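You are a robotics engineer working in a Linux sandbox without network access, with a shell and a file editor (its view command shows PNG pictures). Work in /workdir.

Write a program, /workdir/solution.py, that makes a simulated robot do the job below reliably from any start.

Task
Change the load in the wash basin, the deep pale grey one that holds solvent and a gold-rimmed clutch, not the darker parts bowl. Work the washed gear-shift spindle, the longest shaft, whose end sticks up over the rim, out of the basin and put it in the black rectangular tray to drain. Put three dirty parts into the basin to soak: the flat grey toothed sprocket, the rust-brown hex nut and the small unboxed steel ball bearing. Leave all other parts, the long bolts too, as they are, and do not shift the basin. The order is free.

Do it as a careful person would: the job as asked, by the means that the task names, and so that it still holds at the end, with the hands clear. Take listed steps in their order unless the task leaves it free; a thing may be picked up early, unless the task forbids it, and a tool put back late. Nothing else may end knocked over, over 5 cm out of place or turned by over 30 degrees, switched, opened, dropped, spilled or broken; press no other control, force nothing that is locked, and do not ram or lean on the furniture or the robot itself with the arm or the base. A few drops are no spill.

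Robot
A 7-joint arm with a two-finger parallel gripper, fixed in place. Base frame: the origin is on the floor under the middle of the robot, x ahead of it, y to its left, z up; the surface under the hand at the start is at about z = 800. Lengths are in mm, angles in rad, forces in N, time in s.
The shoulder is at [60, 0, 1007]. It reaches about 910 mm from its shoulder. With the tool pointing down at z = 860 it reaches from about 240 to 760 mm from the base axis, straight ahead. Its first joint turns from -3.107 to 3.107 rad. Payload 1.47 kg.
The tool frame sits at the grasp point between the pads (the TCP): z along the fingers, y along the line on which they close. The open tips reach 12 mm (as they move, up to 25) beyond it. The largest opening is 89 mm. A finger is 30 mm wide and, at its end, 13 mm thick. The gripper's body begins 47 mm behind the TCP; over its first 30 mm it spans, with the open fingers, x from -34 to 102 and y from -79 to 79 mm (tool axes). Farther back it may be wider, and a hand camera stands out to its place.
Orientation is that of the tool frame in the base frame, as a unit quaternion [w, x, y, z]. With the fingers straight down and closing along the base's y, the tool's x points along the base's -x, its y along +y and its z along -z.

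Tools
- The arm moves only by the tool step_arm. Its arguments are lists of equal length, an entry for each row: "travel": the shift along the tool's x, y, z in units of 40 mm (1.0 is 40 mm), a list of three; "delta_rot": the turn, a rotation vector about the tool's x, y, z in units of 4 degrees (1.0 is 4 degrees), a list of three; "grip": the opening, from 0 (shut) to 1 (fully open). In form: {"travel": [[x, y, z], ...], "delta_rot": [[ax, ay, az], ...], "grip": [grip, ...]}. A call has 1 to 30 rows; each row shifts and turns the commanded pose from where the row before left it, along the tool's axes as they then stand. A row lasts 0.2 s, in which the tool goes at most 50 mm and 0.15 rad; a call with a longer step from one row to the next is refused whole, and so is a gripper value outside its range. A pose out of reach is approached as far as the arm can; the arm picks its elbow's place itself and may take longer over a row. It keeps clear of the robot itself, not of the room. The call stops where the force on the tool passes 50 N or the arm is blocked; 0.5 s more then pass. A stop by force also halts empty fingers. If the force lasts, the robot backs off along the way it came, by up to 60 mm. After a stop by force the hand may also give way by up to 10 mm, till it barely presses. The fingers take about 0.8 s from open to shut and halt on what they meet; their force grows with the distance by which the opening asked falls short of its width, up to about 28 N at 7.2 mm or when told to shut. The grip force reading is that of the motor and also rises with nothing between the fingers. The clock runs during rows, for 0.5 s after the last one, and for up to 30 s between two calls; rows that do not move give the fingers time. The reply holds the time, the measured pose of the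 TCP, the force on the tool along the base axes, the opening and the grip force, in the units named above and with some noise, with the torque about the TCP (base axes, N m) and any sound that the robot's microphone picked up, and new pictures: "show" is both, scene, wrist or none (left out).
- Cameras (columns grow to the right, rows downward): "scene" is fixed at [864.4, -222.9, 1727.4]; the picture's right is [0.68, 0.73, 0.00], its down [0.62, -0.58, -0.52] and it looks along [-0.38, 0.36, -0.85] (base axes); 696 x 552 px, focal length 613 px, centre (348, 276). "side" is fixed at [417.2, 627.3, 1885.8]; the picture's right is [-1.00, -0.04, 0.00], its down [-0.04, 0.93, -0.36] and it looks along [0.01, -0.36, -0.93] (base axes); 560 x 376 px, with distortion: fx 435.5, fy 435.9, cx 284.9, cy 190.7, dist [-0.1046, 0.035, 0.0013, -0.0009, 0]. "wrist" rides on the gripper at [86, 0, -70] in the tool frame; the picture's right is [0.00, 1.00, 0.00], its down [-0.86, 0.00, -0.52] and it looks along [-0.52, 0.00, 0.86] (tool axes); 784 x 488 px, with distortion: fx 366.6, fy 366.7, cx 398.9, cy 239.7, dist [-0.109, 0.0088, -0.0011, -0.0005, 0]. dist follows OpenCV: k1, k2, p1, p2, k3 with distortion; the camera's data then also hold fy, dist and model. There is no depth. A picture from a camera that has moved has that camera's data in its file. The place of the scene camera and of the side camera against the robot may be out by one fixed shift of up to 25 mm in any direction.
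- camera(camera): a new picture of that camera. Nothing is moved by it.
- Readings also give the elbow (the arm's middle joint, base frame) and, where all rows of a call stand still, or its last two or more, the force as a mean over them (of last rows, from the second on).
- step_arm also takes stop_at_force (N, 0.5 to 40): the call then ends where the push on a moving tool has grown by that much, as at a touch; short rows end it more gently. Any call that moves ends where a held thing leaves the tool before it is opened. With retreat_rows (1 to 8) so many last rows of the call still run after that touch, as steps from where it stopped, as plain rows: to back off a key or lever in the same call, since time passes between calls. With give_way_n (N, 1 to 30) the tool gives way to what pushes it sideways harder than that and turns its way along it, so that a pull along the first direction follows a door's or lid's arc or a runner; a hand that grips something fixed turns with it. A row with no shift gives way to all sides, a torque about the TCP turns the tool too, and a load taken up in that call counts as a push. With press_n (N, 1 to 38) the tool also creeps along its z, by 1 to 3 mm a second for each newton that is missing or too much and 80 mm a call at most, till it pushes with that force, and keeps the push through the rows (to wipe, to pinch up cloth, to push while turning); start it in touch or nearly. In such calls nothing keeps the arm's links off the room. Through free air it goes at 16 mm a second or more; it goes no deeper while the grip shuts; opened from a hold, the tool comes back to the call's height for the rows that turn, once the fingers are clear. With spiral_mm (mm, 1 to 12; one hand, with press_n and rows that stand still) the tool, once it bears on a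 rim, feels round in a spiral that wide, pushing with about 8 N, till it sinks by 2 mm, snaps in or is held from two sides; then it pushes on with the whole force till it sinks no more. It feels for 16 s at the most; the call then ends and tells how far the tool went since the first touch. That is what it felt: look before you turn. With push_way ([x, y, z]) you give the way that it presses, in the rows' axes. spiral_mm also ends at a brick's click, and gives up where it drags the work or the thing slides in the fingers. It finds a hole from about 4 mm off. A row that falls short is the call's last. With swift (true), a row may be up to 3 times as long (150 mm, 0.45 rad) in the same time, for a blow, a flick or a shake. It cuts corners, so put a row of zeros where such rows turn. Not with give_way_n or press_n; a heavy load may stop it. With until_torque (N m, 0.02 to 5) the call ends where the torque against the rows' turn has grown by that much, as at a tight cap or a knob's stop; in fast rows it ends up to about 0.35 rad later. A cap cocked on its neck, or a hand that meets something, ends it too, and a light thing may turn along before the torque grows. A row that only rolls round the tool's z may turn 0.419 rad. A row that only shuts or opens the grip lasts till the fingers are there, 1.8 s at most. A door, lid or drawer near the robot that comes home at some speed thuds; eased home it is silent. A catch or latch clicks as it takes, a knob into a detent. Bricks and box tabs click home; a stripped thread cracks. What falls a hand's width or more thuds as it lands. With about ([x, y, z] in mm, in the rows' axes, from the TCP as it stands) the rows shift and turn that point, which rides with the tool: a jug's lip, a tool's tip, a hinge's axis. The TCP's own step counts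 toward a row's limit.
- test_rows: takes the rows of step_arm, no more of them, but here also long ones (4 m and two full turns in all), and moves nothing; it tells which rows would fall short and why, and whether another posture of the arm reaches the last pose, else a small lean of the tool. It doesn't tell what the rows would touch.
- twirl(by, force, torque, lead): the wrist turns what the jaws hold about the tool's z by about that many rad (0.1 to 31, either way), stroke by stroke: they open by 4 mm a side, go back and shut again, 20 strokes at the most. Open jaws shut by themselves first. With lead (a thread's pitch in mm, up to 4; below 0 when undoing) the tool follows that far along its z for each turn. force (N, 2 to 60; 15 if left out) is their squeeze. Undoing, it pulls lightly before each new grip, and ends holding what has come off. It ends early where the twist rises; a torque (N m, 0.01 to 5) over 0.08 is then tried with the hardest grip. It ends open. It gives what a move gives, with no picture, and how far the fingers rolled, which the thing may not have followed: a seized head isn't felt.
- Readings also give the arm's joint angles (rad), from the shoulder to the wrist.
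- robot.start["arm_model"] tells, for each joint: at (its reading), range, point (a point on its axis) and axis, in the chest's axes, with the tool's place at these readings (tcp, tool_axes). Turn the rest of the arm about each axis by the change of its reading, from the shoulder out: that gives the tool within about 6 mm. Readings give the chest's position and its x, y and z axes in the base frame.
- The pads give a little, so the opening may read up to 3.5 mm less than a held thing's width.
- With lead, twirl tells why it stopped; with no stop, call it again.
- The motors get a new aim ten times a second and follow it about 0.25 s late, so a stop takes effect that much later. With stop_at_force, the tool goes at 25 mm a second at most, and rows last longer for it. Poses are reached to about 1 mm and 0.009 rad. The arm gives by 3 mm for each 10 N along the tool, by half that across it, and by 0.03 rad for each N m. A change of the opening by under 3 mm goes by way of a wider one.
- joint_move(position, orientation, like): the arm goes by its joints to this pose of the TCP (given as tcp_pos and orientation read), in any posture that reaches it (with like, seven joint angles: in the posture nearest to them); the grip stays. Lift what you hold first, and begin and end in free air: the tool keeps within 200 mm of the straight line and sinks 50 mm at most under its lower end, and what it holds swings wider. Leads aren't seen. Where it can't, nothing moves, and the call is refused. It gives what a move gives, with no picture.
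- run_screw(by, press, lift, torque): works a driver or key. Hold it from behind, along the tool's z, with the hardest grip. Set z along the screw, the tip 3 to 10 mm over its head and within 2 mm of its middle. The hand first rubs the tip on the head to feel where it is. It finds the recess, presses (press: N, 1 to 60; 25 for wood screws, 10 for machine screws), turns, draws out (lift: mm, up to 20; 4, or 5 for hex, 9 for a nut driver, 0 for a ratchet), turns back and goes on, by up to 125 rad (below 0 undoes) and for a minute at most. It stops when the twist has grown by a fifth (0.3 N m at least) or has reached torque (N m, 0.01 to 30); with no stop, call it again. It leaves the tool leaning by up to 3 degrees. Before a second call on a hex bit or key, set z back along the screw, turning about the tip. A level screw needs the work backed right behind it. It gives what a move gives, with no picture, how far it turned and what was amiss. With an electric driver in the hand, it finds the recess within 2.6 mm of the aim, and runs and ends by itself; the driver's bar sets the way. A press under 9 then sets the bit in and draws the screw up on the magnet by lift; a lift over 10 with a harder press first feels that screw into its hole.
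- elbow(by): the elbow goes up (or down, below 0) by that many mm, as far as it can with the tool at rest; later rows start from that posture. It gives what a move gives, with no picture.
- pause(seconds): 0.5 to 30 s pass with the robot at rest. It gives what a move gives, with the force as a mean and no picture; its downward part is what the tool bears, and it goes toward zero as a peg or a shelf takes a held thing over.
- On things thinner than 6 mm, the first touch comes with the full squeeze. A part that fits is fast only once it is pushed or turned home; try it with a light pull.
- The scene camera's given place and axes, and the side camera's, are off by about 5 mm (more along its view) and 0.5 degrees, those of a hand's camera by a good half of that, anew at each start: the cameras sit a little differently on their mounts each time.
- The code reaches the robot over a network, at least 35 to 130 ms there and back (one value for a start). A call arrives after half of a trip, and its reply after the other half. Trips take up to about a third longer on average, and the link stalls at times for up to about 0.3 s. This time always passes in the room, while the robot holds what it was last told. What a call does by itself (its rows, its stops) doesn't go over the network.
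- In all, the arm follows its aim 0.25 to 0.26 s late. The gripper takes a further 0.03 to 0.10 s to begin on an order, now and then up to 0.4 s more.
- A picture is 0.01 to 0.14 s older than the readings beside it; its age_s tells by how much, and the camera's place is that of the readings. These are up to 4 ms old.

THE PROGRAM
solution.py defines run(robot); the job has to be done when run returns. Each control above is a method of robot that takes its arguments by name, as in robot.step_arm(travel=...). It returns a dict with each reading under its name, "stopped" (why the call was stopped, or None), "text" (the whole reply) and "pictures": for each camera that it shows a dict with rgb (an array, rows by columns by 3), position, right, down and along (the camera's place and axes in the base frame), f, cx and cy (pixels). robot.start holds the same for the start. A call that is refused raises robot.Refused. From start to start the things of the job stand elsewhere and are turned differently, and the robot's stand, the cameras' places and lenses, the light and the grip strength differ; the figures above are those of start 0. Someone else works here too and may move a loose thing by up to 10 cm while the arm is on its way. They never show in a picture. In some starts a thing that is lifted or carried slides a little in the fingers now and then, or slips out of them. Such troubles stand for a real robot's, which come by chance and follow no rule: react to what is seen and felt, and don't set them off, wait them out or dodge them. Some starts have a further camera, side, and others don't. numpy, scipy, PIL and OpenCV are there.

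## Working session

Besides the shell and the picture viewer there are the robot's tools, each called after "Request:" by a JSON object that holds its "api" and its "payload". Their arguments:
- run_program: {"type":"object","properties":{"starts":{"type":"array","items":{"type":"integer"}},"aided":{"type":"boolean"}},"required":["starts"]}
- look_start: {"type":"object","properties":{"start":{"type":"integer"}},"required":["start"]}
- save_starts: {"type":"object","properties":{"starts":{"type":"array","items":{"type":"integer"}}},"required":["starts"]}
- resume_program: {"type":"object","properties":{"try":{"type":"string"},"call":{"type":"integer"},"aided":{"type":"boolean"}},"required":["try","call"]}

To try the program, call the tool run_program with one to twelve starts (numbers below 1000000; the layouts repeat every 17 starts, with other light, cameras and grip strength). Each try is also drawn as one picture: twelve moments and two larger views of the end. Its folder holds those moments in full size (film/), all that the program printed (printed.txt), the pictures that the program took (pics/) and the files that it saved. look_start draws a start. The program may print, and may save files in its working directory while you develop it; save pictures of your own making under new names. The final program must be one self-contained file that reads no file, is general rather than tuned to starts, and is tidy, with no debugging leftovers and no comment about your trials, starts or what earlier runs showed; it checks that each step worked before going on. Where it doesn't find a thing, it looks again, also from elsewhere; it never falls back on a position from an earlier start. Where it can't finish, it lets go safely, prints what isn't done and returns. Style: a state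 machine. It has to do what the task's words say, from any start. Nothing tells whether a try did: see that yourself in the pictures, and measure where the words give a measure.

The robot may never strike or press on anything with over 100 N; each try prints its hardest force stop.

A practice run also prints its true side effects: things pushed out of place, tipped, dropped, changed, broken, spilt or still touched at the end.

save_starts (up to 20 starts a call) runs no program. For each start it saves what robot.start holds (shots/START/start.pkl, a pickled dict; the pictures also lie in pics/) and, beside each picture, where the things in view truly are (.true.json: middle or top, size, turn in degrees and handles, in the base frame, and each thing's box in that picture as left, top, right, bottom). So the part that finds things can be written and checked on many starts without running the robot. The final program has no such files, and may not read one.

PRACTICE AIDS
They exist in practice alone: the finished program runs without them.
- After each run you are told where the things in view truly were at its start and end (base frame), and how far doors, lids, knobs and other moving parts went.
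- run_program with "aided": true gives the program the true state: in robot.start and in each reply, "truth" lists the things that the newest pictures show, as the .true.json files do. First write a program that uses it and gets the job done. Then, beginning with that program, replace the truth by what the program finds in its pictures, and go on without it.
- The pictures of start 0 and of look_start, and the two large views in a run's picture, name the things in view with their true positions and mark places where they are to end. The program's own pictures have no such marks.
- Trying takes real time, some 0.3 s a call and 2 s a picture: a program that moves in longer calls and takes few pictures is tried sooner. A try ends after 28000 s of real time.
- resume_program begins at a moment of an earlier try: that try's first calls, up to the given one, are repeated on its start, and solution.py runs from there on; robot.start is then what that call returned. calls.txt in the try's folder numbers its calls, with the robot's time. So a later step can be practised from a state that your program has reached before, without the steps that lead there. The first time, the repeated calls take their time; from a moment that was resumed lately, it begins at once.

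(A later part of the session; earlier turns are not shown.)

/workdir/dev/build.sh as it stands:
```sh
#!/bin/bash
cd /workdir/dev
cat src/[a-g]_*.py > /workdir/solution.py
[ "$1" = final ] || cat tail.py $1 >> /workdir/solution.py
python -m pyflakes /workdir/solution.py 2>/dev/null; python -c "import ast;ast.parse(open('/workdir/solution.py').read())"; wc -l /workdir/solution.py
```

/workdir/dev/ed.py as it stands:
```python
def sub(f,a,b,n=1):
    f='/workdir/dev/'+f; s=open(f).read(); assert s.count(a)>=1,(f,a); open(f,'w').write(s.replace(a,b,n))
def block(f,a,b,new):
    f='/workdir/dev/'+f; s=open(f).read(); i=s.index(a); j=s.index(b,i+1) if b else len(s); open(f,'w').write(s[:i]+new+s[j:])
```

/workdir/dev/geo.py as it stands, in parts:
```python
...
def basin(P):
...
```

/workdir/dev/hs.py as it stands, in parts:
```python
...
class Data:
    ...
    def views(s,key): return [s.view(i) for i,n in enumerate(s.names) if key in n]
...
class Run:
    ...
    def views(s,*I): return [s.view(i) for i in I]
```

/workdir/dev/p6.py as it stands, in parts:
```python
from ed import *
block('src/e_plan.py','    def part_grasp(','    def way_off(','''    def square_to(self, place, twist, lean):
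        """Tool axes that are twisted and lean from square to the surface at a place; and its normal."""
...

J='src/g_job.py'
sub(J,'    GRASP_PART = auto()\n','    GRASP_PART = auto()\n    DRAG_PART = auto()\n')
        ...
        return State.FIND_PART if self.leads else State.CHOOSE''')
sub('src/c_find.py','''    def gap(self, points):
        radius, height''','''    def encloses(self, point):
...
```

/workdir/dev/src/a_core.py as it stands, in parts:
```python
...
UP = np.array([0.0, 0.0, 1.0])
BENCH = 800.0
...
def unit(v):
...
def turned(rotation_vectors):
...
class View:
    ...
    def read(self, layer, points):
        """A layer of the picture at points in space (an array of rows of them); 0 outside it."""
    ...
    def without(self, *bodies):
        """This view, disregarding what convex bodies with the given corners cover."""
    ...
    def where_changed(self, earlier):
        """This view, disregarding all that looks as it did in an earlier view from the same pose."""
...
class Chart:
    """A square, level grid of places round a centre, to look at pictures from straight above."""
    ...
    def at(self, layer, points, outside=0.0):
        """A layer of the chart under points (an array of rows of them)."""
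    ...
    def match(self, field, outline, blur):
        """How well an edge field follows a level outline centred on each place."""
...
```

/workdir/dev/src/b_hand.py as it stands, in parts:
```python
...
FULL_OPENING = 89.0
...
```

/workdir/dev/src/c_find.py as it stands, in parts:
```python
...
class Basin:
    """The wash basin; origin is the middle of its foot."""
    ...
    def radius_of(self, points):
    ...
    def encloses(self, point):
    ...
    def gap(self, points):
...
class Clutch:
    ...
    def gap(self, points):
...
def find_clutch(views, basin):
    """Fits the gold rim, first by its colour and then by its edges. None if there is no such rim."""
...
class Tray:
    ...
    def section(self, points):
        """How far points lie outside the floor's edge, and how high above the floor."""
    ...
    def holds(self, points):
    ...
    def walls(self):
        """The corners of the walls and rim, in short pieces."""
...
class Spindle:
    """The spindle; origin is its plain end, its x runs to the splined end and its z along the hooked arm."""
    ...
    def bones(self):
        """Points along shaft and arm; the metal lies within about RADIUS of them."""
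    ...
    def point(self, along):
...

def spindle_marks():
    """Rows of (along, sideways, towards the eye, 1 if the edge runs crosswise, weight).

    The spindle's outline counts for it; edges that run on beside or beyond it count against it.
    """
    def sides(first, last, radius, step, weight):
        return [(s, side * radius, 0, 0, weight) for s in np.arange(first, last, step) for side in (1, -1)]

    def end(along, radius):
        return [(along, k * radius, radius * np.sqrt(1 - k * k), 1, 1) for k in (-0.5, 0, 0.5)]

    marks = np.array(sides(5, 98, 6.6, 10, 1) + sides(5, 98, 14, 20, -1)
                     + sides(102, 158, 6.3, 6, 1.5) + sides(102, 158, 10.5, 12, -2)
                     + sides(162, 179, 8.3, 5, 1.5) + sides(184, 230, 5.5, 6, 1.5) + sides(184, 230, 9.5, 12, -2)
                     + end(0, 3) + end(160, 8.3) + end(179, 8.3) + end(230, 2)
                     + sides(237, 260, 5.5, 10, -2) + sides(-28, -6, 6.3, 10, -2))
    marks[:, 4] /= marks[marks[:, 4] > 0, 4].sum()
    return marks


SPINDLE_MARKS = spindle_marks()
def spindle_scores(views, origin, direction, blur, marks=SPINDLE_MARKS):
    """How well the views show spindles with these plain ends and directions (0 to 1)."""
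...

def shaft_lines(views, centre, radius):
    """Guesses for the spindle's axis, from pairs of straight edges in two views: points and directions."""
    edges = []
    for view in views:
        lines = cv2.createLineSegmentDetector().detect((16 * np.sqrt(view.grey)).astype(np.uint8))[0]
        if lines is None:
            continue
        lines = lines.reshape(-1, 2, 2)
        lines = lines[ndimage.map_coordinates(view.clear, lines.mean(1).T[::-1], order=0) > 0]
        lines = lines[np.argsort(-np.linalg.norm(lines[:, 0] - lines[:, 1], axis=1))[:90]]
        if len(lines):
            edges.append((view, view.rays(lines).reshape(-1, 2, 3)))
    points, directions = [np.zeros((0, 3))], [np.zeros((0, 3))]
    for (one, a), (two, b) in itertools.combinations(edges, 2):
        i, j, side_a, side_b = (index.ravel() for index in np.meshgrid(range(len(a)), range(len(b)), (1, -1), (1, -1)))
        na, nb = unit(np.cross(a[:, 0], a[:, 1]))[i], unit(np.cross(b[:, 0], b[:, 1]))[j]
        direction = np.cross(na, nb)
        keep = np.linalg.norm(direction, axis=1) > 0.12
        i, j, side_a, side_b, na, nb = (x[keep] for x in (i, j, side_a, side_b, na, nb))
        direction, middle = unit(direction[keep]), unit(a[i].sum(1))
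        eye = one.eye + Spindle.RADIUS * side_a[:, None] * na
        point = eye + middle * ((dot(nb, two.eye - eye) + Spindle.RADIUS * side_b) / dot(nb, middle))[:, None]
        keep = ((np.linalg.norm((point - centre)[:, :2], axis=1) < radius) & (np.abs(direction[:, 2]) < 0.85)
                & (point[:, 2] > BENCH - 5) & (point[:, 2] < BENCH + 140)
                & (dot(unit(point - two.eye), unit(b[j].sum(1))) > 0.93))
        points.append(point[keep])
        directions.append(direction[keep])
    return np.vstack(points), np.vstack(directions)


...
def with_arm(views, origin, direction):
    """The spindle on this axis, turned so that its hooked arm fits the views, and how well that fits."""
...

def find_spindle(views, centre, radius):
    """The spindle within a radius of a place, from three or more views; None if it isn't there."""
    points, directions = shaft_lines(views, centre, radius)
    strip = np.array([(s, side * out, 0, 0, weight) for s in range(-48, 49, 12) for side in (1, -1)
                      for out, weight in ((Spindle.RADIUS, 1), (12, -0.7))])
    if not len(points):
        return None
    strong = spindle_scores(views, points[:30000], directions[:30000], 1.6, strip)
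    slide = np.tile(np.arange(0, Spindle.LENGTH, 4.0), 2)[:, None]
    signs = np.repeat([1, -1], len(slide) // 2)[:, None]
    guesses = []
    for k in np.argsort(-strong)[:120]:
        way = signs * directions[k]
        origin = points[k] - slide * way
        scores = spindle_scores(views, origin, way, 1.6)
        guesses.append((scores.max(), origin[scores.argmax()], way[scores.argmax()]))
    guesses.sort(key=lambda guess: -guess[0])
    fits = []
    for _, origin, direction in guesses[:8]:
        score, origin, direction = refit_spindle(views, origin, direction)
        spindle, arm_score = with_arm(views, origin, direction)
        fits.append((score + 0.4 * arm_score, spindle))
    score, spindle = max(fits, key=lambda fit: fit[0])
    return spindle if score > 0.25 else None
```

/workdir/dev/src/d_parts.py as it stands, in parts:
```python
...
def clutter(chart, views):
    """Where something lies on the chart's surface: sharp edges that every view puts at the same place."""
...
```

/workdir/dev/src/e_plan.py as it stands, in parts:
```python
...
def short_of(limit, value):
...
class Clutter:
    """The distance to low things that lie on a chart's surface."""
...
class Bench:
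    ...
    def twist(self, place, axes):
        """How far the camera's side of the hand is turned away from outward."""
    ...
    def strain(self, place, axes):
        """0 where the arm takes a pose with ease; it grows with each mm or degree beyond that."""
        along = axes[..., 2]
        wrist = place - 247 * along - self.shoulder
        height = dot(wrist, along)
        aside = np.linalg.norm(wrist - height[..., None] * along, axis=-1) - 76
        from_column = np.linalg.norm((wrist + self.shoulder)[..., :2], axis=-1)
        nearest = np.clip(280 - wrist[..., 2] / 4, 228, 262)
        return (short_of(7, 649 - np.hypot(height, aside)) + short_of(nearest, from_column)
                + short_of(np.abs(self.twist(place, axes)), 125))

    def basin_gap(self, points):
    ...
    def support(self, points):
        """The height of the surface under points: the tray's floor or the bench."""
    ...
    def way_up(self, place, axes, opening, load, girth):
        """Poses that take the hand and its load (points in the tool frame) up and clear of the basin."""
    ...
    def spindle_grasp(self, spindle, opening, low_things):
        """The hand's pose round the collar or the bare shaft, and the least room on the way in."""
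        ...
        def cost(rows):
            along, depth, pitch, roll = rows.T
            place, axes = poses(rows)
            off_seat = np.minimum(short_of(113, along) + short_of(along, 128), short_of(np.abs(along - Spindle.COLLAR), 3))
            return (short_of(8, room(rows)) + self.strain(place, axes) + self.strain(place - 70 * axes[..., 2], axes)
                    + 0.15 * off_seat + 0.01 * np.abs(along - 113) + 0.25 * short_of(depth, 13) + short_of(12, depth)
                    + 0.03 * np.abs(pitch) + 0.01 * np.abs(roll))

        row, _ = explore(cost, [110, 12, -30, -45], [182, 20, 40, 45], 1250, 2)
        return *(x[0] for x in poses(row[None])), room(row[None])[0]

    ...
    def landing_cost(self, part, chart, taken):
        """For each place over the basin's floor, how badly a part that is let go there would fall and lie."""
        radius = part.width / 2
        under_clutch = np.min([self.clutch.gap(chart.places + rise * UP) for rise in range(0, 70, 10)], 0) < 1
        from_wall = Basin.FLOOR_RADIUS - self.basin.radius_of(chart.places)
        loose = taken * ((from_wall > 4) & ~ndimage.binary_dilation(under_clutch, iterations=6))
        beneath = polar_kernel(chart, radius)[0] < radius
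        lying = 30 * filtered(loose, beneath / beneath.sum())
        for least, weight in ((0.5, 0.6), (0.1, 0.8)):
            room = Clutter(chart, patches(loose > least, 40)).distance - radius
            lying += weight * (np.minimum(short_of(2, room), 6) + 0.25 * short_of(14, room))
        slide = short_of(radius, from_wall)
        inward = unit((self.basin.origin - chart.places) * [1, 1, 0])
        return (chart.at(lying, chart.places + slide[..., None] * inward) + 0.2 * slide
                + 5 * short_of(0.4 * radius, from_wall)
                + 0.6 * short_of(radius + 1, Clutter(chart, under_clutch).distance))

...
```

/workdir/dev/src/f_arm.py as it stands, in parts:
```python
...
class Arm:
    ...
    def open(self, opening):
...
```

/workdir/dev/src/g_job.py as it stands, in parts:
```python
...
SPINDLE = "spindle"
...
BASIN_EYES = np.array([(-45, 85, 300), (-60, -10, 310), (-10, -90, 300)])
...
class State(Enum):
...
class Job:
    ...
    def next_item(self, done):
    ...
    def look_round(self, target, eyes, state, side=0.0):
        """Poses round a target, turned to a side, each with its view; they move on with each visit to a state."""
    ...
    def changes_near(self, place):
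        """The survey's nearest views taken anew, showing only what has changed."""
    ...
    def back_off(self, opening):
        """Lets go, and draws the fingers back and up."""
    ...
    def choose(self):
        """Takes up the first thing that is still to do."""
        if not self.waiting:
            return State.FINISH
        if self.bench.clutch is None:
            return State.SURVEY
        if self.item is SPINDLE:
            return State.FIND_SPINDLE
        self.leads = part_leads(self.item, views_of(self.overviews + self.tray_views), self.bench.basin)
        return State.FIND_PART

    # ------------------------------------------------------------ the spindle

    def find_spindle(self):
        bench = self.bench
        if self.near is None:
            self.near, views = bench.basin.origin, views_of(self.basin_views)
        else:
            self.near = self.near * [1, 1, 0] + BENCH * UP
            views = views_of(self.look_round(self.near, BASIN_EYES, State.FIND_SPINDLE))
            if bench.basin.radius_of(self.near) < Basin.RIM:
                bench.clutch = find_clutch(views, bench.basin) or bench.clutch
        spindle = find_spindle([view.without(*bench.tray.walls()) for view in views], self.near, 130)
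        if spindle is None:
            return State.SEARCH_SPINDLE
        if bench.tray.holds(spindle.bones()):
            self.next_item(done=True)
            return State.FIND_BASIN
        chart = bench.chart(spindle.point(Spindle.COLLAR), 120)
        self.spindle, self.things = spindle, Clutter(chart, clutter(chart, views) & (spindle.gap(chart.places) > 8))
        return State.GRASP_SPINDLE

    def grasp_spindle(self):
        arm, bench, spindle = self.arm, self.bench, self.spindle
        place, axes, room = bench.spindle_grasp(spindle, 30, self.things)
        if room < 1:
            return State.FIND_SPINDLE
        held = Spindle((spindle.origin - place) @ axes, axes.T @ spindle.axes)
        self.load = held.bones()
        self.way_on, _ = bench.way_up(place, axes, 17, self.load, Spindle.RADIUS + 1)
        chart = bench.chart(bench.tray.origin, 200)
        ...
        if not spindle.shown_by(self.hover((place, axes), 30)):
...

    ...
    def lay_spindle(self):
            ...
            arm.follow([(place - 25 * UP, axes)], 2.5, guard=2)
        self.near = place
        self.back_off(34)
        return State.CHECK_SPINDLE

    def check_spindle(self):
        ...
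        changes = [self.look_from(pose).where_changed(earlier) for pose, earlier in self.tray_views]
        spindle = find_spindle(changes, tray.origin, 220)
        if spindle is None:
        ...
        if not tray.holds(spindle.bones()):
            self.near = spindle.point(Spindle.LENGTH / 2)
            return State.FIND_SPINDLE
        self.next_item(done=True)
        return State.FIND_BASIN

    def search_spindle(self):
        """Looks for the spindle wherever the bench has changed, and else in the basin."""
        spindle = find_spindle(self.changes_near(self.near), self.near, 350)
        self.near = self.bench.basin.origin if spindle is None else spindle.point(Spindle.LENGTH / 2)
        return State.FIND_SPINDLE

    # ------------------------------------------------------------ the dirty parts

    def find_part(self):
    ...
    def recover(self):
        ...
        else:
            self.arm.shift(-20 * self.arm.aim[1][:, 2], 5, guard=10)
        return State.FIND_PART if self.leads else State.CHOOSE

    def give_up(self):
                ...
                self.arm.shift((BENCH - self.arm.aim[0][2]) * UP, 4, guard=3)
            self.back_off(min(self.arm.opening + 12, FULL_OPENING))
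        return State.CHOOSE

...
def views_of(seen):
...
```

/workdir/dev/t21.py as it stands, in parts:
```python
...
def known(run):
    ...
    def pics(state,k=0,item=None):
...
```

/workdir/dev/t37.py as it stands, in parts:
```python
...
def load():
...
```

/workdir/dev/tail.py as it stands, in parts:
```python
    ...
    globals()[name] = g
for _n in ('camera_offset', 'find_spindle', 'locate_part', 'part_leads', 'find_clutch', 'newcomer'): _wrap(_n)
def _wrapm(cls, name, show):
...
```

View /workdir/dev/a.png

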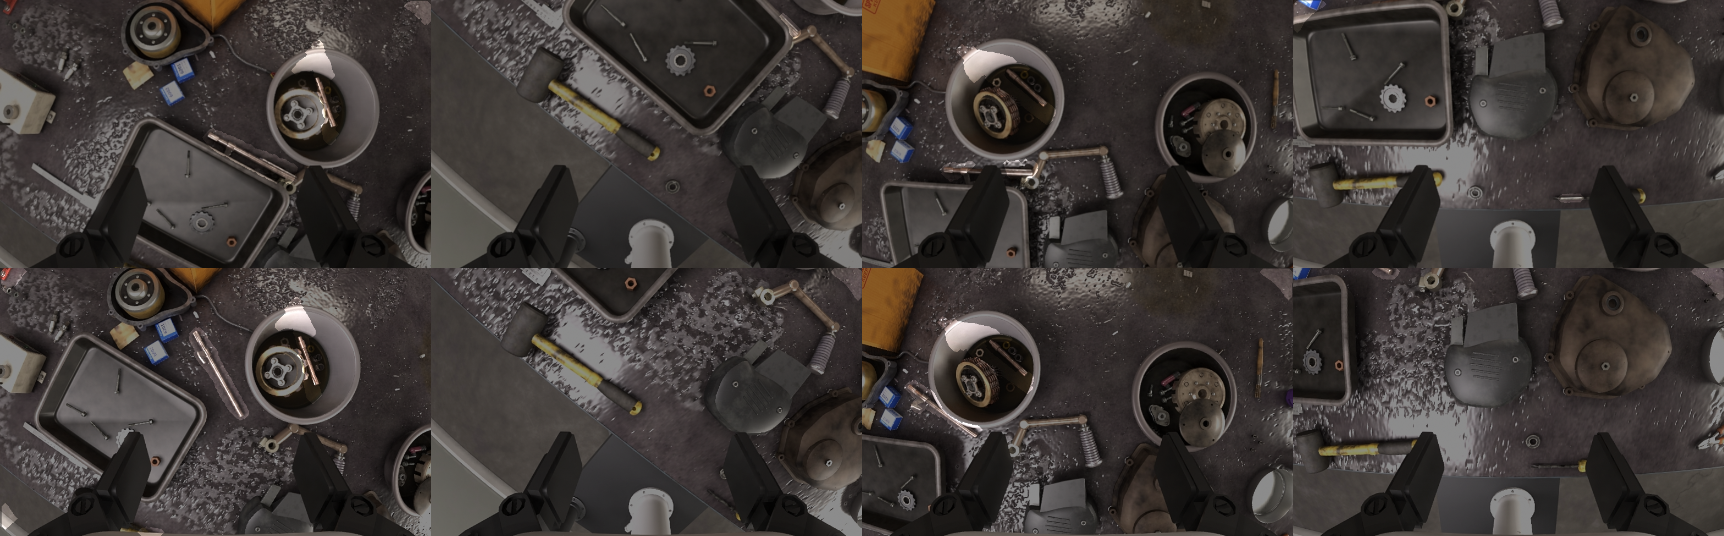

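```bash
cd /workdir/dev; python - <<'E'
from ed import *
sub('src/c_find.py','''    score, spindle = max(fits, key=lambda fit: fit[0])
    return spindle if score > 0.25 else None''','''    score, spindle = max(fits, key=lambda fit: fit[0])
    find_spindle.fits = fits
    return spindle if score > 0.25 else None''')
E
cat > t41.py <<'E'
from t21 import *
import sys
for run in sys.argv[1:]:
    R=known(run); b=R.b; seq=[]
    for l in R.L:
        if re.match('[A-Z_]+ ',l): w=l.split(); cur=[w[0],[]]; seq.append(cur)
        elif l.strip().startswith('pic'): cur[1].append(int(l.split()[1]))
    out=[]
    for name,I in [s for s in seq if s[0] in('FIND_BASIN','FIND_SPINDLE','CHECK_SPINDLE','FIND_TRAY') and len(s[1])==3][:7]:
        V=R.views(*I); c=b.tray.origin if name in('CHECK_SPINDLE','FIND_TRAY') else b.basin.origin
        if name=='CHECK_SPINDLE': V=[v.where_changed(e) for v,e in zip(V,R.views(*R.pics('FIND_TRAY')))]
        else: V=[v.without(*b.tray.walls()) for v in V]
        find_spindle.fits=[]; find_spindle(V,c,220 if name=='CHECK_SPINDLE' else 130)
        t=[v.T['gear-shift spindle']['centre'] for v in R.views(*I) if 'gear-shift spindle' in v.T]
        if not find_spindle.fits: out.append(name[:7]+' none'); continue
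        s,sp=max(find_spindle.fits,key=lambda f:f[0]); e=np.linalg.norm(sp.point(115)-t[-1]) if t else -1
        out.append(f"{name[:7]} {s:.2f} e{e:.0f} z{sp.bones()[:,2].min()-800:.0f} g{b.gap(sp.bones()).min():.0f}")
    print(run,' | '.join(out),flush=True)
E
(python t41.py 010_start0 010_start1 010_start7 010_start14 012_start4 012_start13 011_start4 009_start2 > /tmp/a.txt &  python t41.py 010_start10 010_start16 012_start12 012_start15 011_start12 011_start13 011_start15 008_start11 > /tmp/b.txt; wait); cat /tmp/a.txt /tmp/b.txt
```

```text
010_start0 FIND_TR 0.32 e476 z-40 g21 | FIND_BA 0.51 e15 z12 g6 | CHECK_S 0.54 e16 z7 g36 | FIND_BA 0.33 e386 z8 g-1
010_start1 FIND_TR 0.33 e475 z-38 g21 | FIND_BA 0.51 e14 z12 g7 | CHECK_S 0.51 e16 z11 g41 | FIND_BA 0.32 e381 z-39 g-14
010_start7 FIND_TR 0.33 e470 z-43 g33 | FIND_BA 0.50 e15 z13 g7 | CHECK_S 0.53 e16 z10 g38 | FIND_BA 0.36 e387 z-5 g-2
010_start14 FIND_TR 0.30 e476 z-34 g17 | FIND_BA 0.49 e16 z14 g7 | FIND_SP 0.48 e15 z12 g7 | CHECK_S 0.43 e16 z2 g40 | FIND_BA 0.34 e406 z2 g-2
012_start4 FIND_TR 0.33 e470 z-26 g17 | FIND_BA 0.49 e15 z13 g7 | FIND_SP 0.53 e15 z52 g-2 | CHECK_S 0.53 e15 z7 g38 | FIND_BA 0.35 e390 z6 g-1
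012_start13 FIND_TR 0.32 e474 z-39 g21 | FIND_BA 0.51 e15 z13 g7 | FIND_SP 0.37 e258 z-9 g-3 | FIND_SP 0.35 e255 z-5 g-0 | FIND_SP 0.33 e253 z7 g-1 | FIND_SP 0.37 e257 z-9 g-3 | FIND_SP 0.35 e240 z-69 g-21
011_start4 FIND_TR 0.33 e470 z-26 g17 | FIND_BA 0.49 e15 z13 g7 | FIND_SP 0.60 e17 z14 g7 | FIND_SP 0.51 e15 z12 g3 | FIND_SP 0.53 e15 z12 g4 | CHECK_S 0.47 e16 z9 g32 | FIND_BA 0.33 e366 z8 g2
009_start2 FIND_TR 0.31 e476 z-39 g21 | FIND_BA 0.52 e15 z13 g7 | CHECK_S 0.56 e16 z9 g38 | FIND_BA 0.33 e386 z5 g-0
010_start10 FIND_TR 0.32 e470 z-34 g22 | FIND_BA 0.50 e15 z13 g7 | CHECK_S 0.54 e19 z5 g32 | FIND_BA 0.34 e375 z-3 g-1
010_start16 FIND_TR 0.34 e470 z-30 g19 | FIND_BA 0.51 e14 z13 g7 | CHECK_S 0.51 e14 z7 g39 | FIND_BA 0.34 e389 z1 g0
012_start12 FIND_TR 0.30 e547 z-34 g20 | FIND_BA 0.43 e14 z5 g1 | FIND_SP 0.49 e15 z13 g7 | FIND_SP 0.38 e100 z3 g6 | FIND_SP 0.31 e251 z-52 g-20 | FIND_SP 0.33 e220 z5 g-1 | FIND_SP 0.43 e42 z-3 g6
012_start15 FIND_TR 0.33 e471 z-37 g25 | FIND_BA 0.49 e16 z13 g7 | FIND_SP 0.49 e17 z42 g-11 | CHECK_S 0.41 e17 z-2 g35 | FIND_BA 0.36 e394 z7 g-1
011_start12 FIND_TR 0.24 e392 z-45 g22 | FIND_BA 0.45 e16 z13 g7 | FIND_SP 0.44 e18 z55 g-12 | CHECK_S 0.41 e16 z1 g23 | FIND_BA 0.34 e454 z7 g-1
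011_start13 FIND_TR 0.32 e465 z-37 g30 | FIND_BA 0.51 e14 z13 g7 | FIND_SP 0.50 e15 z12 g4 | FIND_SP 0.47 e15 z45 g-1 | CHECK_S 0.52 e13 z11 g37 | FIND_BA 0.36 e393 z4 g1 | FIND_TR 0.48 e14 z6 g36
011_start15 FIND_TR 0.32 e471 z-32 g21 | FIND_BA 0.50 e15 z14 g7 | FIND_SP 0.56 e14 z11 g6 | CHECK_S 0.53 e15 z9 g32 | FIND_BA 0.38 e379 z11 g-0 | FIND_TR 0.48 e18 z7 g36 | FIND_BA 0.37 e380 z11 g0
008_start11 FIND_TR 0.28 e472 z-47 g32 | FIND_BA 0.49 e16 z15 g7 | CHECK_S 0.53 e18 z5 g30 | FIND_BA 0.34 e382 z7 g-1
```

```bash
cd /workdir/dev; cat > t42.py <<'E'
from t21 import *
import sys
D=[]
for run in sys.argv[2:]:
    R=known(run); b=R.b; seq=[]
    for l in R.L:
        if re.match('[A-Z_]+ ',l): w=l.split(); cur=[w[0],[]]; seq.append(cur)
        elif l.strip().startswith('pic'): cur[1].append(int(l.split()[1]))
    for name,I in [s for s in seq if s[0] in('FIND_BASIN','FIND_SPINDLE','CHECK_SPINDLE','FIND_TRAY') and len(s[1])==3][:7]:
        V=R.views(*I); c=b.tray.origin if name in('CHECK_SPINDLE','FIND_TRAY') else b.basin.origin
        if name=='CHECK_SPINDLE': V=[v.where_changed(e) for v,e in zip(V,R.views(*R.pics('FIND_TRAY')))]
        else: V=[v.without(*b.tray.walls()) for v in V]
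        find_spindle.fits=[]; find_spindle(V,c,220 if name=='CHECK_SPINDLE' else 130)
        t=[v.T['gear-shift spindle']['centre'] for v in R.views(*I) if 'gear-shift spindle' in v.T]
        if not find_spindle.fits: continue
        s,sp=max(find_spindle.fits,key=lambda f:f[0]); e=np.linalg.norm(sp.point(115)-t[-1]) if t else -1
        sec=[]
        for lo,hi in((-1,50),(50,100),(100,159),(159,182),(182,231)):
            m=SPINDLE_MARKS[(SPINDLE_MARKS[:,0]>lo)&(SPINDLE_MARKS[:,0]<=hi)].copy(); m[:,4]/=m[m[:,4]>0,4].sum()
            sec.append(spindle_scores(V,sp.origin[None],sp.axes[None,:,0],1.0,m)[0])
        pv=[spindle_scores([v],sp.origin[None],sp.axes[None,:,0],1.0)[0] for v in V]
        D.append((run,name,I,s,e,sp.origin,sp.axes,sec,pv,with_arm(V,sp.origin,sp.axes[:,0])[1]))
pickle.dump(D,open(sys.argv[1],'wb'))
E
(python t42.py /tmp/a.pkl 010_start0 010_start1 010_start14 012_start4 012_start13 011_start4  &  python t42.py /tmp/b.pkl 010_start16 012_start12 012_start15 011_start12 011_start13 011_start15 ; wait); python - <<'E'
import pickle,numpy as np
np.set_printoptions(precision=2,suppress=True,linewidth=200,floatmode='fixed')
D=pickle.load(open('/tmp/a.pkl','rb'))+pickle.load(open('/tmp/b.pkl','rb'))
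for d in sorted(D,key=lambda d:(d[4]>25,d[1],d[3])):
    if d[1]=='FIND_TRAY' and d[4]>25 and d[3]<.33: continue
    print(d[0][:3],d[0][9:],d[1][:7],f'{d[3]:.2f} e{d[4]:.0f}',np.array(d[7]),f'arm {d[9]:.2f}')
E
```

```text
011 12 CHECK_S 0.41 e16 [0.43 0.52 0.41 0.22 0.42] arm 0.04
012 15 CHECK_S 0.41 e17 [0.46 0.62 0.42 0.20 0.47] arm -0.02
010 14 CHECK_S 0.43 e16 [0.42 0.46 0.46 0.31 0.56] arm -0.05
011 4 CHECK_S 0.47 e16 [0.46 0.58 0.38 0.33 0.39] arm 0.16
010 1 CHECK_S 0.51 e16 [0.44 0.34 0.37 0.37 0.47] arm 0.26
010 16 CHECK_S 0.51 e14 [0.45 0.38 0.40 0.37 0.48] arm 0.24
011 13 CHECK_S 0.52 e13 [0.42 0.38 0.39 0.35 0.52] arm 0.24
011 15 CHECK_S 0.53 e15 [0.42 0.44 0.40 0.41 0.48] arm 0.24
012 4 CHECK_S 0.53 e15 [0.41 0.46 0.49 0.38 0.51] arm 0.18
010 0 CHECK_S 0.54 e16 [0.45 0.41 0.44 0.38 0.49] arm 0.24
012 12 FIND_BA 0.43 e14 [0.12 0.58 0.43 0.18 0.54] arm 0.12
011 12 FIND_BA 0.45 e16 [0.47 0.40 0.53 0.43 0.25] arm 0.10
011 4 FIND_BA 0.49 e15 [0.58 0.29 0.56 0.49 0.26] arm 0.12
010 14 FIND_BA 0.49 e16 [0.53 0.29 0.60 0.41 0.31] arm 0.12
012 15 FIND_BA 0.49 e16 [0.57 0.37 0.57 0.40 0.30] arm 0.13
012 4 FIND_BA 0.49 e15 [0.60 0.35 0.56 0.46 0.28] arm 0.12
011 15 FIND_BA 0.50 e15 [0.58 0.28 0.59 0.43 0.32] arm 0.13
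012 13 FIND_BA 0.51 e15 [0.57 0.29 0.58 0.48 0.33] arm 0.12
011 13 FIND_BA 0.51 e14 [0.56 0.28 0.60 0.46 0.35] arm 0.12
010 1 FIND_BA 0.51 e14 [0.53 0.28 0.60 0.46 0.36] arm 0.11
010 0 FIND_BA 0.51 e15 [0.52 0.43 0.59 0.41 0.35] arm 0.13
010 16 FIND_BA 0.51 e14 [0.59 0.27 0.60 0.44 0.35] arm 0.12
011 12 FIND_SP 0.44 e18 [0.28 0.36 0.50 0.25 0.58] arm 0.02
011 13 FIND_SP 0.47 e15 [0.46 0.39 0.46 0.46 0.35] arm 0.12
010 14 FIND_SP 0.48 e15 [0.44 0.32 0.62 0.40 0.35] arm 0.09
012 15 FIND_SP 0.49 e17 [0.29 0.42 0.48 0.33 0.51] arm 0.15
012 12 FIND_SP 0.49 e15 [0.58 0.34 0.53 0.46 0.38] arm 0.08
011 13 FIND_SP 0.50 e15 [0.60 0.35 0.56 0.43 0.36] arm 0.09
011 4 FIND_SP 0.51 e15 [0.45 0.24 0.48 0.38 0.53] arm 0.16
011 4 FIND_SP 0.53 e15 [0.38 0.28 0.59 0.45 0.50] arm 0.13
012 4 FIND_SP 0.53 e15 [0.49 0.26 0.51 0.38 0.44] arm 0.25
011 15 FIND_SP 0.56 e14 [0.53 0.49 0.71 0.30 0.53] arm 0.07
011 4 FIND_SP 0.60 e17 [0.62 0.37 0.71 0.46 0.55] arm 0.09
011 13 FIND_TR 0.48 e14 [0.27 0.44 0.35 0.33 0.44] arm 0.28
011 15 FIND_TR 0.48 e18 [0.33 0.59 0.44 0.29 0.48] arm 0.19
010 1 FIND_BA 0.32 e381 [0.07 0.02 0.28 0.24 0.50] arm 0.12
011 4 FIND_BA 0.33 e366 [0.12 0.01 0.43 0.13 0.46] arm 0.08
010 0 FIND_BA 0.33 e386 [0.02 0.00 0.35 0.07 0.58] arm 0.13
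011 12 FIND_BA 0.34 e454 [0.00 0.00 0.37 0.11 0.54] arm 0.14
010 14 FIND_BA 0.34 e406 [0.00 0.00 0.43 0.21 0.34] arm 0.19
010 16 FIND_BA 0.34 e389 [0.02 0.00 0.34 0.09 0.54] arm 0.17
012 4 FIND_BA 0.35 e390 [0.00 0.00 0.45 0.13 0.50] arm 0.13
012 15 FIND_BA 0.36 e394 [-0.00  0.00  0.43  0.09  0.55] arm 0.16
011 13 FIND_BA 0.36 e393 [0.00 0.00 0.35 0.12 0.58] arm 0.19
011 15 FIND_BA 0.37 e380 [0.00 0.00 0.46 0.11 0.51] arm 0.17
011 15 FIND_BA 0.38 e379 [-0.00  0.00  0.45  0.13  0.57] arm 0.15
012 12 FIND_SP 0.31 e251 [0.07 0.00 0.30 0.19 0.51] arm 0.08
012 13 FIND_SP 0.33 e253 [0.00 0.00 0.37 0.04 0.54] arm 0.14
012 12 FIND_SP 0.33 e220 [0.08 0.00 0.37 0.07 0.51] arm 0.13
012 13 FIND_SP 0.35 e255 [ 0.01 -0.00  0.39  0.02  0.58] arm 0.15
012 13 FIND_SP 0.35 e240 [0.02 0.16 0.35 0.18 0.49] arm 0.14
012 13 FIND_SP 0.37 e257 [ 0.03 -0.00  0.34  0.08  0.58] arm 0.22
012 13 FIND_SP 0.37 e258 [ 0.03 -0.00  0.36  0.09  0.60] arm 0.20
012 12 FIND_SP 0.38 e100 [0.14 0.32 0.33 0.36 0.24] arm 0.29
012 12 FIND_SP 0.43 e42 [0.35 0.34 0.36 0.22 0.31] arm 0.37
011 4 FIND_TR 0.33 e470 [0.02 0.33 0.19 0.16 0.24] arm 0.37
010 16 FIND_TR 0.34 e470 [0.00 0.25 0.21 0.15 0.23] arm 0.40
```

```bash
cd /workdir/dev; python - <<'E'
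from ed import *
f='src/c_find.py'
block(f,'def spindle_marks():','def shaft_lines(','''def shaft_marks(first, last, radius, step, weight):
    """Rows of (along, sideways, towards the eye, 1 if the edge runs crosswise, weight) for a shaft's sides."""
    return [(s, side * radius, 0, 0, weight) for s in np.arange(first, last, step) for side in (1, -1)]


def shoulder_marks(along, radius):
    return [(along, k * radius, radius * np.sqrt(1 - k * k), 1, 1) for k in (-0.5, 0, 0.5)]


# An outline counts for a shaft; edges that run on beside or beyond it count against it.
ANY_SHAFT = shaft_marks(-48, 49, 6.3, 12, 1) + shaft_marks(-48, 49, 12, 12, -0.7)
PLAIN_HALF = (shaft_marks(5, 98, 6.6, 10, 1) + shaft_marks(5, 98, 14, 20, -1)
              + shoulder_marks(0, 3) + shaft_marks(-28, -6, 6.3, 10, -2))
SPLINED_HALF = (shaft_marks(102, 158, 6.3, 6, 1.5) + shaft_marks(102, 158, 10.5, 12, -2)
                + shoulder_marks(160, 8.3) + shaft_marks(162, 179, 8.3, 5, 1.5) + shoulder_marks(179, 8.3)
                + shaft_marks(184, 230, 5.5, 6, 1.5) + shaft_marks(184, 230, 9.5, 12, -2)
                + shoulder_marks(230, 2) + shaft_marks(237, 260, 5.5, 10, -2))


def shaft_scores(views, origin, direction, blur, marks):
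    """How well the views show the marks on shafts with these origins and directions (0 to 1)."""
    marks, total = np.array(marks), 0
    for view in views:
        across = unit(np.cross(direction, origin - view.eye))
        frame = np.stack([direction, across, np.cross(direction, across)], -2)
        points, tangents = origin[:, None] + marks[:, :3] @ frame, frame[:, marks[:, 3].astype(int)]
        total += np.maximum(view.support(points, tangents, blur), 0) @ marks[:, 4]
    return total / len(views) / np.maximum(marks[:, 4], 0).sum()


def spindle_scores(views, origin, direction, blur):
    """Both halves of the spindle must show; a shorter shaft matches only one."""
    plain, splined = (shaft_scores(views, origin, direction, blur, half) for half in (PLAIN_HALF, SPLINED_HALF))
    return 0.15 * plain + 0.45 * splined + 0.4 * np.minimum(plain, splined)


''')
sub(f,'''    strip = np.array([(s, side * out, 0, 0, weight) for s in range(-48, 49, 12) for side in (1, -1)
                      for out, weight in ((Spindle.RADIUS, 1), (12, -0.7))])
''','')
sub(f,'strong = spindle_scores(views, points[:30000], directions[:30000], 1.6, strip)','strong = shaft_scores(views, points[:30000], directions[:30000], 1.6, ANY_SHAFT)')
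sub(f,'fits.append((score + 0.4 * arm_score, spindle))','fits.append((score + 0.3 * arm_score, score, spindle))')
sub(f,'score, spindle = max(fits, key=lambda fit: fit[0])','_, score, spindle = max(fits, key=lambda fit: fit[0])')
E
sed -i 's/s,sp=max(find_spindle.fits/_,s,sp=max(find_spindle.fits/' t41.py
(python t41.py 010_start0 010_start1 010_start7 010_start14 012_start4 012_start13 011_start4 009_start2 > /tmp/a.txt &  python t41.py 010_start10 010_start16 012_start12 012_start15 011_start12 011_start13 011_start15 008_start11 > /tmp/b.txt; wait); cat /tmp/a.txt /tmp/b.txt | sed 's/FIND_//g; s/ g[-0-9]*//g'
```

```text
010_start0 TR 0.17 e470 z-27 | BA 0.46 e15 z12 | CHECK_S 0.44 e16 z6 | BA 0.21 e230 z1
010_start1 TR 0.17 e468 z-31 | BA 0.45 e15 z13 | CHECK_S 0.40 e16 z9 | BA 0.21 e331 z-33
010_start7 TR 0.18 e467 z-33 | BA 0.44 e15 z13 | CHECK_S 0.44 e17 z9 | BA 0.26 e334 z39
010_start14 TR 0.16 e467 z-29 | BA 0.44 e16 z14 | SP 0.43 e14 z10 | CHECK_S 0.44 e17 z0 | BA 0.21 e391 z-22
012_start4 TR 0.18 e471 z-44 | BA 0.44 e15 z12 | SP 0.42 e16 z53 | CHECK_S 0.45 e15 z6 | BA 0.22 e370 z-10
012_start13 TR 0.18 e465 z-35 | BA 0.46 e15 z13 | SP 0.26 e200 z-16 | SP 0.23 e114 z9 | SP 0.22 e236 z7 | SP 0.24 e234 z-0 | SP 0.22 e220 z-9
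011_start4 TR 0.18 e471 z-24 | BA 0.44 e15 z13 | SP 0.54 e17 z14 | SP 0.41 e15 z12 | SP 0.42 e14 z12 | CHECK_S 0.39 e16 z9 | BA 0.20 e315 z12
009_start2 TR 0.17 e470 z-40 | BA 0.48 e15 z13 | CHECK_S 0.46 e16 z10 | BA 0.21 e375 z-21
010_start10 TR 0.17 e470 z-42 | BA 0.44 e15 z14 | CHECK_S 0.41 e19 z4 | BA 0.20 e376 z-21
010_start16 TR 0.17 e465 z-35 | BA 0.46 e14 z13 | CHECK_S 0.42 e14 z5 | BA 0.19 e376 z-21
012_start12 TR 0.17 e553 z-24 | BA 0.37 e14 z11 | SP 0.46 e15 z13 | SP 0.27 e87 z-32 | SP 0.21 e223 z-2 | SP 0.24 e46 z3 | SP 0.28 e41 z-3
012_start15 TR 0.17 e469 z-25 | BA 0.44 e16 z13 | SP 0.39 e17 z42 | CHECK_S 0.40 e27 z-2 | BA 0.21 e380 z1
011_start12 TR 0.21 e392 z-45 | BA 0.41 e16 z13 | SP 0.41 e15 z61 | CHECK_S 0.38 e16 z1 | BA 0.21 e465 z-2
011_start13 TR 0.18 e465 z-37 | BA 0.45 e15 z14 | SP 0.46 e15 z12 | SP 0.42 e14 z41 | CHECK_S 0.42 e14 z9 | BA 0.23 e383 z2 | TR 0.36 e15 z6
011_start15 TR 0.17 e467 z-33 | BA 0.45 e16 z14 | SP 0.53 e14 z10 | CHECK_S 0.43 e15 z10 | BA 0.21 e367 z-5 | TR 0.39 e20 z0 | BA 0.23 e367 z-2
008_start11 TR 0.16 e469 z-45 | BA 0.42 e16 z15 | CHECK_S 0.39 e18 z4 | BA 0.23 e375 z8
```

```bash
cd /workdir/dev; python - <<'E'
from ed import *
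f='src/c_find.py'
sub(f,'def find_spindle(views, centre, radius):','def find_spindle(views, centre, radius, least_score):')
sub(f,'''    find_spindle.fits = fits
    return spindle if score > 0.25 else None''','''    return spindle if score > least_score else None


def spindle_leads(changes, basin):
    """The middles of the largest patches outside the basin that views show to have changed."""
    chart = Chart(np.array([550, 0, BENCH + 15]), 750, 3)
    changed = np.max([view.read(view.clear, chart.places) for view in changes], 0) > 0.5
    labels, count = ndimage.label(changed & (basin.radius_of(chart.places) > Basin.RIM))
    spots = sorted((chart.places[labels == k + 1] for k in range(count)), key=len, reverse=True)
    return [places.mean(0) for places in spots[:3] if len(places) * chart.step ** 2 > 1500]''')
f='src/g_job.py'
sub(f,'''        if self.item is SPINDLE:
            return State.FIND_SPINDLE
        self.leads = part_leads''','''        if self.item is SPINDLE:
            self.leads.append(self.bench.basin.origin)
            return State.FIND_SPINDLE
        self.leads = part_leads''')
block(f,'    def find_spindle(self):','    def grasp_spindle(self):','''    def find_spindle(self):
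        """Looks closely at each place where the spindle may lie; away from its first place it must show clearly."""
        bench = self.bench
        while self.leads:
            lead = self.leads.pop(0) * [1, 1, 0] + BENCH * UP
            if self.spindle is None and self.visits[State.FIND_SPINDLE] == 1:
                views = views_of(self.basin_views)
            else:
                views = views_of(self.look_round(lead, BASIN_EYES, State.FIND_SPINDLE))
                if bench.basin.encloses(lead):
                    bench.clutch = find_clutch(views, bench.basin) or bench.clutch
            spindle = find_spindle([view.without(*bench.tray.walls()) for view in views], lead, 130,
                                   0.25 if self.near is None else 0.31)
            if spindle is None:
                continue
            if bench.tray.holds(spindle.bones()):
                self.next_item(done=True)
                return State.FIND_BASIN
            chart = bench.chart(spindle.point(Spindle.COLLAR), 120)
            self.things = Clutter(chart, clutter(chart, views) & (spindle.gap(chart.places) > 8))
            self.spindle, self.leads = spindle, [spindle.point(Spindle.LENGTH / 2)]
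            return State.GRASP_SPINDLE
        return State.SEARCH_SPINDLE

''')
sub(f,'''        self.near = place
        self.back_off(34)''','''        self.near, self.leads = place, [place]
        self.back_off(34)''')
sub(f,'spindle = find_spindle(changes, tray.origin, 220)','spindle = find_spindle(changes, tray.origin, 220, 0.25)')
sub(f,'''            self.near = spindle.point(Spindle.LENGTH / 2)
            return State.FIND_SPINDLE
        self.next_item''','''            self.leads = [spindle.point(Spindle.LENGTH / 2)]
            return State.FIND_SPINDLE
        self.next_item''')
block(f,'    def search_spindle(self):','    # ------------------------------------------------------------ the dirty parts','''    def search_spindle(self):
        """Looks for the spindle in the basin, and wherever the bench has changed."""
        basin = self.bench.basin
        changes = self.changes_near(basin.origin if self.near is None else self.near)
        self.leads = [*spindle_leads(changes, basin), basin.origin]
        return State.FIND_SPINDLE

''')
sub(f,'''        if self.item is SPINDLE:
            return State.SEARCH_SPINDLE
        self.leads = [self.near''','''        if self.item is SPINDLE:
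            basin = self.bench.basin
            self.leads = [basin.origin if basin.radius_of(self.near) < Basin.RIM else self.near]
            return State.FIND_SPINDLE
        self.leads = [self.near''')
sub(f,'''        return State.FIND_PART if self.leads else State.CHOOSE''','''        return State.FIND_PART if self.leads and self.item is not SPINDLE else State.CHOOSE''')
sub(f,'''            self.back_off(min(self.arm.opening + 12, FULL_OPENING))
        return State.CHOOSE''','''            self.back_off(min(self.arm.opening + 12, FULL_OPENING))
        return State.FIND_BASIN if self.waiting else State.FINISH''')
f='src/e_plan.py'
sub(f,'''                + short_of(np.abs(self.twist(place, axes)), 125))''','''                + short_of(np.abs(self.twist(place, axes)), 125)
                + short_of(BENCH + 205, wrist[..., 2] + self.shoulder[2]))''')
sub(f,'''        return (chart.at(lying, chart.places + slide[..., None] * inward) + 0.2 * slide
                + 5 * short_of(0.4 * radius, from_wall)
                + 0.6 * short_of(radius + 1, Clutter(chart, under_clutch).distance))''','''        on_clutch = short_of(radius + 1, Clutter(chart, under_clutch).distance)
        return (chart.at(lying, chart.places + slide[..., None] * inward) + 0.2 * slide
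                + 5 * short_of(0.4 * radius, from_wall) + 0.6 * on_clutch + 0.03 * on_clutch ** 2)''')
E
cat > t43.py <<'E'
from t21 import *
for run in ('012_start13','012_start12','012_start4','012_start15','011_start12','011_start13'):
    R=known(run); I=R.pics('SEARCH_SPINDLE'); O=R.views(*range(6)); V=R.views(*I)
    W=[v.where_changed(min(O,key=lambda o:np.linalg.norm(o.eye-v.eye))) for v in V]
    print(run,[p.round() for p in spindle_leads(W,R.b.basin)],[v.T['gear-shift spindle']['centre'] for v in V if 'gear-shift spindle' in v.T][:1],R.b.basin.origin.round())
E
python t43.py; grep -h "spindle_grasp" ../runs/010_start*/log.txt
```

```text
012_start13 [array([645., 220., 815.]), array([923., 239., 815.]), array([1231.,  -23.,  815.])] [[631.0, 224.0, 812.0]] [804. 155. 800.]
012_start12 [array([710., 352., 815.]), array([1080., -567.,  815.]), array([917., 294., 815.])] [[706.0, 359.0, 820.0]] [802. 204. 800.]
012_start4 [array([806., 430., 815.]), array([915., 361., 815.]), array([818.,  28., 815.])] [[779.0, 301.0, 871.0]] [803. 256. 800.]
012_start15 [array([862., 343., 815.]), array([1081.,  592.,  815.]), array([ 439., -501.,  815.])] [[767.0, 265.0, 885.0]] [804. 206. 800.]
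011_start12 [array([918., 294., 815.]), array([840., 359., 815.]), array([ 655., -460.,  815.])] [[780.0, 244.0, 897.0]] [802. 203. 800.]
011_start13 [array([1220.,  -21.,  815.]), array([922., 245., 815.]), array([811.,  16., 815.])] [[836.0, 160.0, 846.0]] [804. 155. 800.]
    spindle_grasp [12.3] [859.74 242.27 894.19] [ 0.49  0.23 -0.84] 8.065010090828398
    spindle_grasp [11.6] [860.38 191.9  892.81] [ 0.46  0.15 -0.87] 8.045071124491841
    spindle_grasp [11.6] [861.   243.49 894.3 ] [ 0.51  0.18 -0.84] 8.02363445624165
    spindle_grasp [12.4] [860.01 193.93 895.86] [ 0.46  0.19 -0.87] 8.29165079724424
    spindle_grasp [11.9] [861.99 192.95 894.5 ] [ 0.48  0.17 -0.86] 8.175150254777595
    spindle_grasp [12.4] [859.94 243.   893.79] [ 0.53  0.11 -0.84] 8.04670238527347
    spindle_grasp [12.1] [858.91 243.97 894.76] [ 0.51  0.16 -0.84] 8.012148136119679
```

```bash
cd /workdir/dev; python - <<'E'
from ed import *
f='src/c_find.py'
sub(f,'''def spindle_leads(changes, basin):
    """The middles of the largest patches outside the basin that views show to have changed."""
    chart = Chart(np.array([550, 0, BENCH + 15]), 750, 3)''','''def spindle_leads(changes, basin, near):
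    """The middles of the largest patches near a place, outside the basin, that views show to have changed."""
    chart = Chart(near * [1, 1, 0] + (BENCH + 15) * UP, 330, 3)''')
f='src/g_job.py'
sub(f,'''        changes = self.changes_near(basin.origin if self.near is None else self.near)
        self.leads = [*spindle_leads(changes, basin), basin.origin]''','''        near = basin.origin if self.near is None else self.near
        self.leads = [basin.origin, *spindle_leads(self.changes_near(near), basin, near)]''')
E
cat > t44.py <<'E'
from t21 import *
R=known('012_start13'); b=R.b; print(b.tray.origin,b.basin.origin)
rnd=np.random.default_rng(1); n=0
while n<24:
    c=np.array([rnd.uniform(620,760),rnd.uniform(120,400),0]); yaw=rnd.uniform(0,360); side=rnd.choice([-1,1])
    ax=turned(yaw*UP)@turned([side*-100,0,0]); sp=Spindle(c+808*UP-115*ax[:,0],ax)
    if b.gap(sp.bones()).min()<6 or b.basin.radius_of(sp.bones()).min()<95 or b.tray.section(sp.bones())[0].min()<5: continue
    n+=1
    if n%2!=int(sys.argv[1]): continue
    p,a,room=b.spindle_grasp(sp,30,None); held=Spindle((sp.origin-p)@a,a.T@sp.axes)
    print(c.round(),round(yaw),'along %.0f'%((p-sp.origin)@ax[:,0]),a[:,2],'room %.1f strain %.1f'%(room,b.strain(p,a)),'up %.1f'%b.way_up(p,a,17,held.bones(),7.3)[1],flush=True)
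E
python t44.py 0 > /tmp/a.txt & python t44.py 1 > /tmp/b.txt; wait; cat /tmp/a.txt /tmp/b.txt
```

```text
[494.51 298.89 810.  ] [804.41 155.1  800.  ]
[648. 193.   0.] 270 along 169 [-0.13 -0.07 -0.99] room -1.8 strain 0.0 up -1.9
[692. 331.   0.] 53 along 129 [ 0.04  0.09 -1.  ] room 8.1 strain 0.0 up 8.3
[721. 354.   0.] 101 along 113 [ 0.12  0.07 -0.99] room 6.2 strain 0.0 up 7.4
[654. 335.   0.] 76 along 123 [-0.08  0.05 -1.  ] room -0.9 strain 0.0 up -0.6
[673. 323.   0.] 235 along 105 [-0.03  0.06 -1.  ] room 8.0 strain 0.0 up 4.3
[656. 334.   0.] 251 along 113 [-0.07  0.05 -1.  ] room -0.8 strain 0.0 up -0.4
[635. 177.   0.] 102 along 113 [-0.28  0.14 -0.95] room -2.0 strain 0.0 up -2.4
[748. 313.   0.] 180 along 169 [ 0.03 -0.   -1.  ] room 5.1 strain 0.0 up 7.2
[728. 267.   0.] 54 along 170 [ 0.32 -0.18 -0.93] room 3.1 strain 0.0 up 7.4
[705. 346.   0.] 227 along 117 [ 0.06  0.06 -1.  ] room 8.0 strain 0.0 up 6.4
[660. 339.   0.] 90 along 113 [-0.06  0.01 -1.  ] room -0.0 strain 0.0 up 2.6
[626. 169.   0.] 69 along 166 [ 0.04 -0.01 -1.  ] room -2.5 strain 0.0 up -1.7
[494.51 298.89 810.  ] [804.41 155.1  800.  ]
[692. 386.   0.] 52 along 111 [ 0.03  0.16 -0.99] room 7.8 strain 0.0 up 6.2
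[707. 337.   0.] 221 along 126 [ 0.08 -0.06 -0.99] room 8.0 strain 0.0 up 7.4
[740. 361.   0.] 316 along 111 [ 0.2   0.07 -0.98] room 5.9 strain 0.0 up 8.8
[749. 352.   0.] 319 along 110 [ 0.23  0.04 -0.97] room 5.7 strain 0.0 up 7.9
[673. 209.   0.] 249 along 125 [ 0.22 -0.11 -0.97] room -2.0 strain 0.0 up -2.8
[668. 272.   0.] 71 along 166 [-0.05  0.1  -0.99] room 5.1 strain 0.0 up 7.9
[673. 238.   0.] 239 along 123 [-0.13  0.04 -0.99] room -0.8 strain 0.0 up -1.2
[728. 342.   0.] 273 along 119 [ 0.14  0.01 -0.99] room 8.0 strain 0.0 up 5.2
[691. 340.   0.] 106 along 126 [ 0.08 -0.   -1.  ] room -0.0 strain 0.0 up -0.5
[648. 397.   0.] 273 along 114 [ 0.12 -0.02 -0.99] room -0.9 strain 0.0 up -0.2
[705. 361.   0.] 264 along 168 [-0.04  0.13 -0.99] room 3.0 strain 0.0 up 7.0
[640. 321.   0.] 99 along 110 [-0.01  0.09 -1.  ] room -1.8 strain 0.0 up -1.2
```

```bash
cd /workdir/dev; cat > /tmp/patch.py <<'E'
import inspect
src=open('/workdir/dev/src/e_plan.py').read()
src=src.replace('[110, 12, -30, -45], [182, 20, 40, 45], 1250, 2','[70, 12, -35, -45], [182, 20, 40, 45], 2000, 3').replace('return (short_of(8, room(rows)) +','gap = room(rows)\n            return (short_of(8, gap) + 10 * (gap < 1) +')
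exec(src)
E
sed -e 's/^R=known/exec(open("\/tmp\/patch.py").read()); import t21; t21.Bench=Bench\nR=known/' -e 's/sp,30,None/sp,21,None/' t44.py > t45.py
python t45.py 0 > /tmp/a.txt & python t45.py 1 > /tmp/b.txt; wait; cat /tmp/a.txt /tmp/b.txt
```

```text
[494.51 298.89 810.  ] [804.41 155.1  800.  ]
[648. 193.   0.] 270 along 124 [-0.09 -0.01 -1.  ] room -1.9 strain 0.0 up -1.1
[692. 331.   0.] 53 along 127 [ 0.03  0.09 -1.  ] room 7.9 strain 0.0 up 7.5
[721. 354.   0.] 101 along 112 [ 0.11  0.09 -0.99] room 7.5 strain 0.0 up 7.6
[654. 335.   0.] 76 along 113 [-0.11  0.06 -0.99] room -0.2 strain 0.0 up -2.0
[673. 323.   0.] 235 along 98 [-0.03  0.11 -0.99] room 7.8 strain 0.0 up 4.3
[656. 334.   0.] 251 along 97 [-0.17  0.32 -0.93] room 2.0 strain 0.0 up 7.2
[635. 177.   0.] 102 along 111 [-0.22  0.08 -0.97] room -2.2 strain 0.0 up -2.4
[748. 313.   0.] 180 along 169 [ 0.04 -0.04 -1.  ] room 6.5 strain 0.0 up 8.8
[728. 267.   0.] 54 along 166 [ 0.32 -0.23 -0.92] room 4.5 strain 0.0 up 8.5
[705. 346.   0.] 227 along 116 [ 0.06  0.06 -1.  ] room 7.9 strain 0.0 up 6.8
[660. 339.   0.] 90 along 106 [-0.21  0.35 -0.91] room 3.5 strain 0.0 up 7.6
[626. 169.   0.] 69 along 172 [-0.14  0.05 -0.99] room -1.7 strain 0.0 up -1.8
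[494.51 298.89 810.  ] [804.41 155.1  800.  ]
[692. 386.   0.] 52 along 111 [ 0.03  0.18 -0.98] room 7.9 strain 0.0 up 6.8
[707. 337.   0.] 221 along 118 [ 0.11 -0.05 -0.99] room 6.5 strain 0.0 up 7.3
[740. 361.   0.] 316 along 112 [ 0.21  0.06 -0.98] room 6.5 strain 0.0 up 7.3
[749. 352.   0.] 319 along 112 [ 0.21  0.06 -0.97] room 6.3 strain 0.0 up 8.0
[673. 209.   0.] 249 along 121 [-0.05  0.08 -1.  ] room -2.2 strain 0.0 up -1.9
[668. 272.   0.] 71 along 166 [-0.05  0.11 -0.99] room 5.8 strain 0.0 up 7.9
[673. 238.   0.] 239 along 118 [-0.07  0.05 -1.  ] room -1.5 strain 0.0 up -1.2
[728. 342.   0.] 273 along 114 [ 0.15  0.01 -0.99] room 8.0 strain 0.0 up 5.1
[691. 340.   0.] 106 along 125 [ 0.08 -0.   -1.  ] room -0.0 strain 0.0 up -0.4
[648. 397.   0.] 273 along 112 [ 0.16 -0.14 -0.98] room -1.5 strain 0.0 up -0.9
[705. 361.   0.] 264 along 133 [-0.04  0.27 -0.96] room 7.1 strain 0.0 up 10.8
[640. 321.   0.] 99 along 117 [ 0.04 -0.02 -1.  ] room -1.4 strain 0.0 up -1.5
```

```bash
cd /workdir/dev; sed -i "s/_wrap(_n)$/_wrap(_n)/; s/'find_clutch', 'newcomer')/'find_clutch', 'newcomer', 'spindle_leads')/" tail.py; ./build.sh
```

```text
1789 /workdir/solution.py
```

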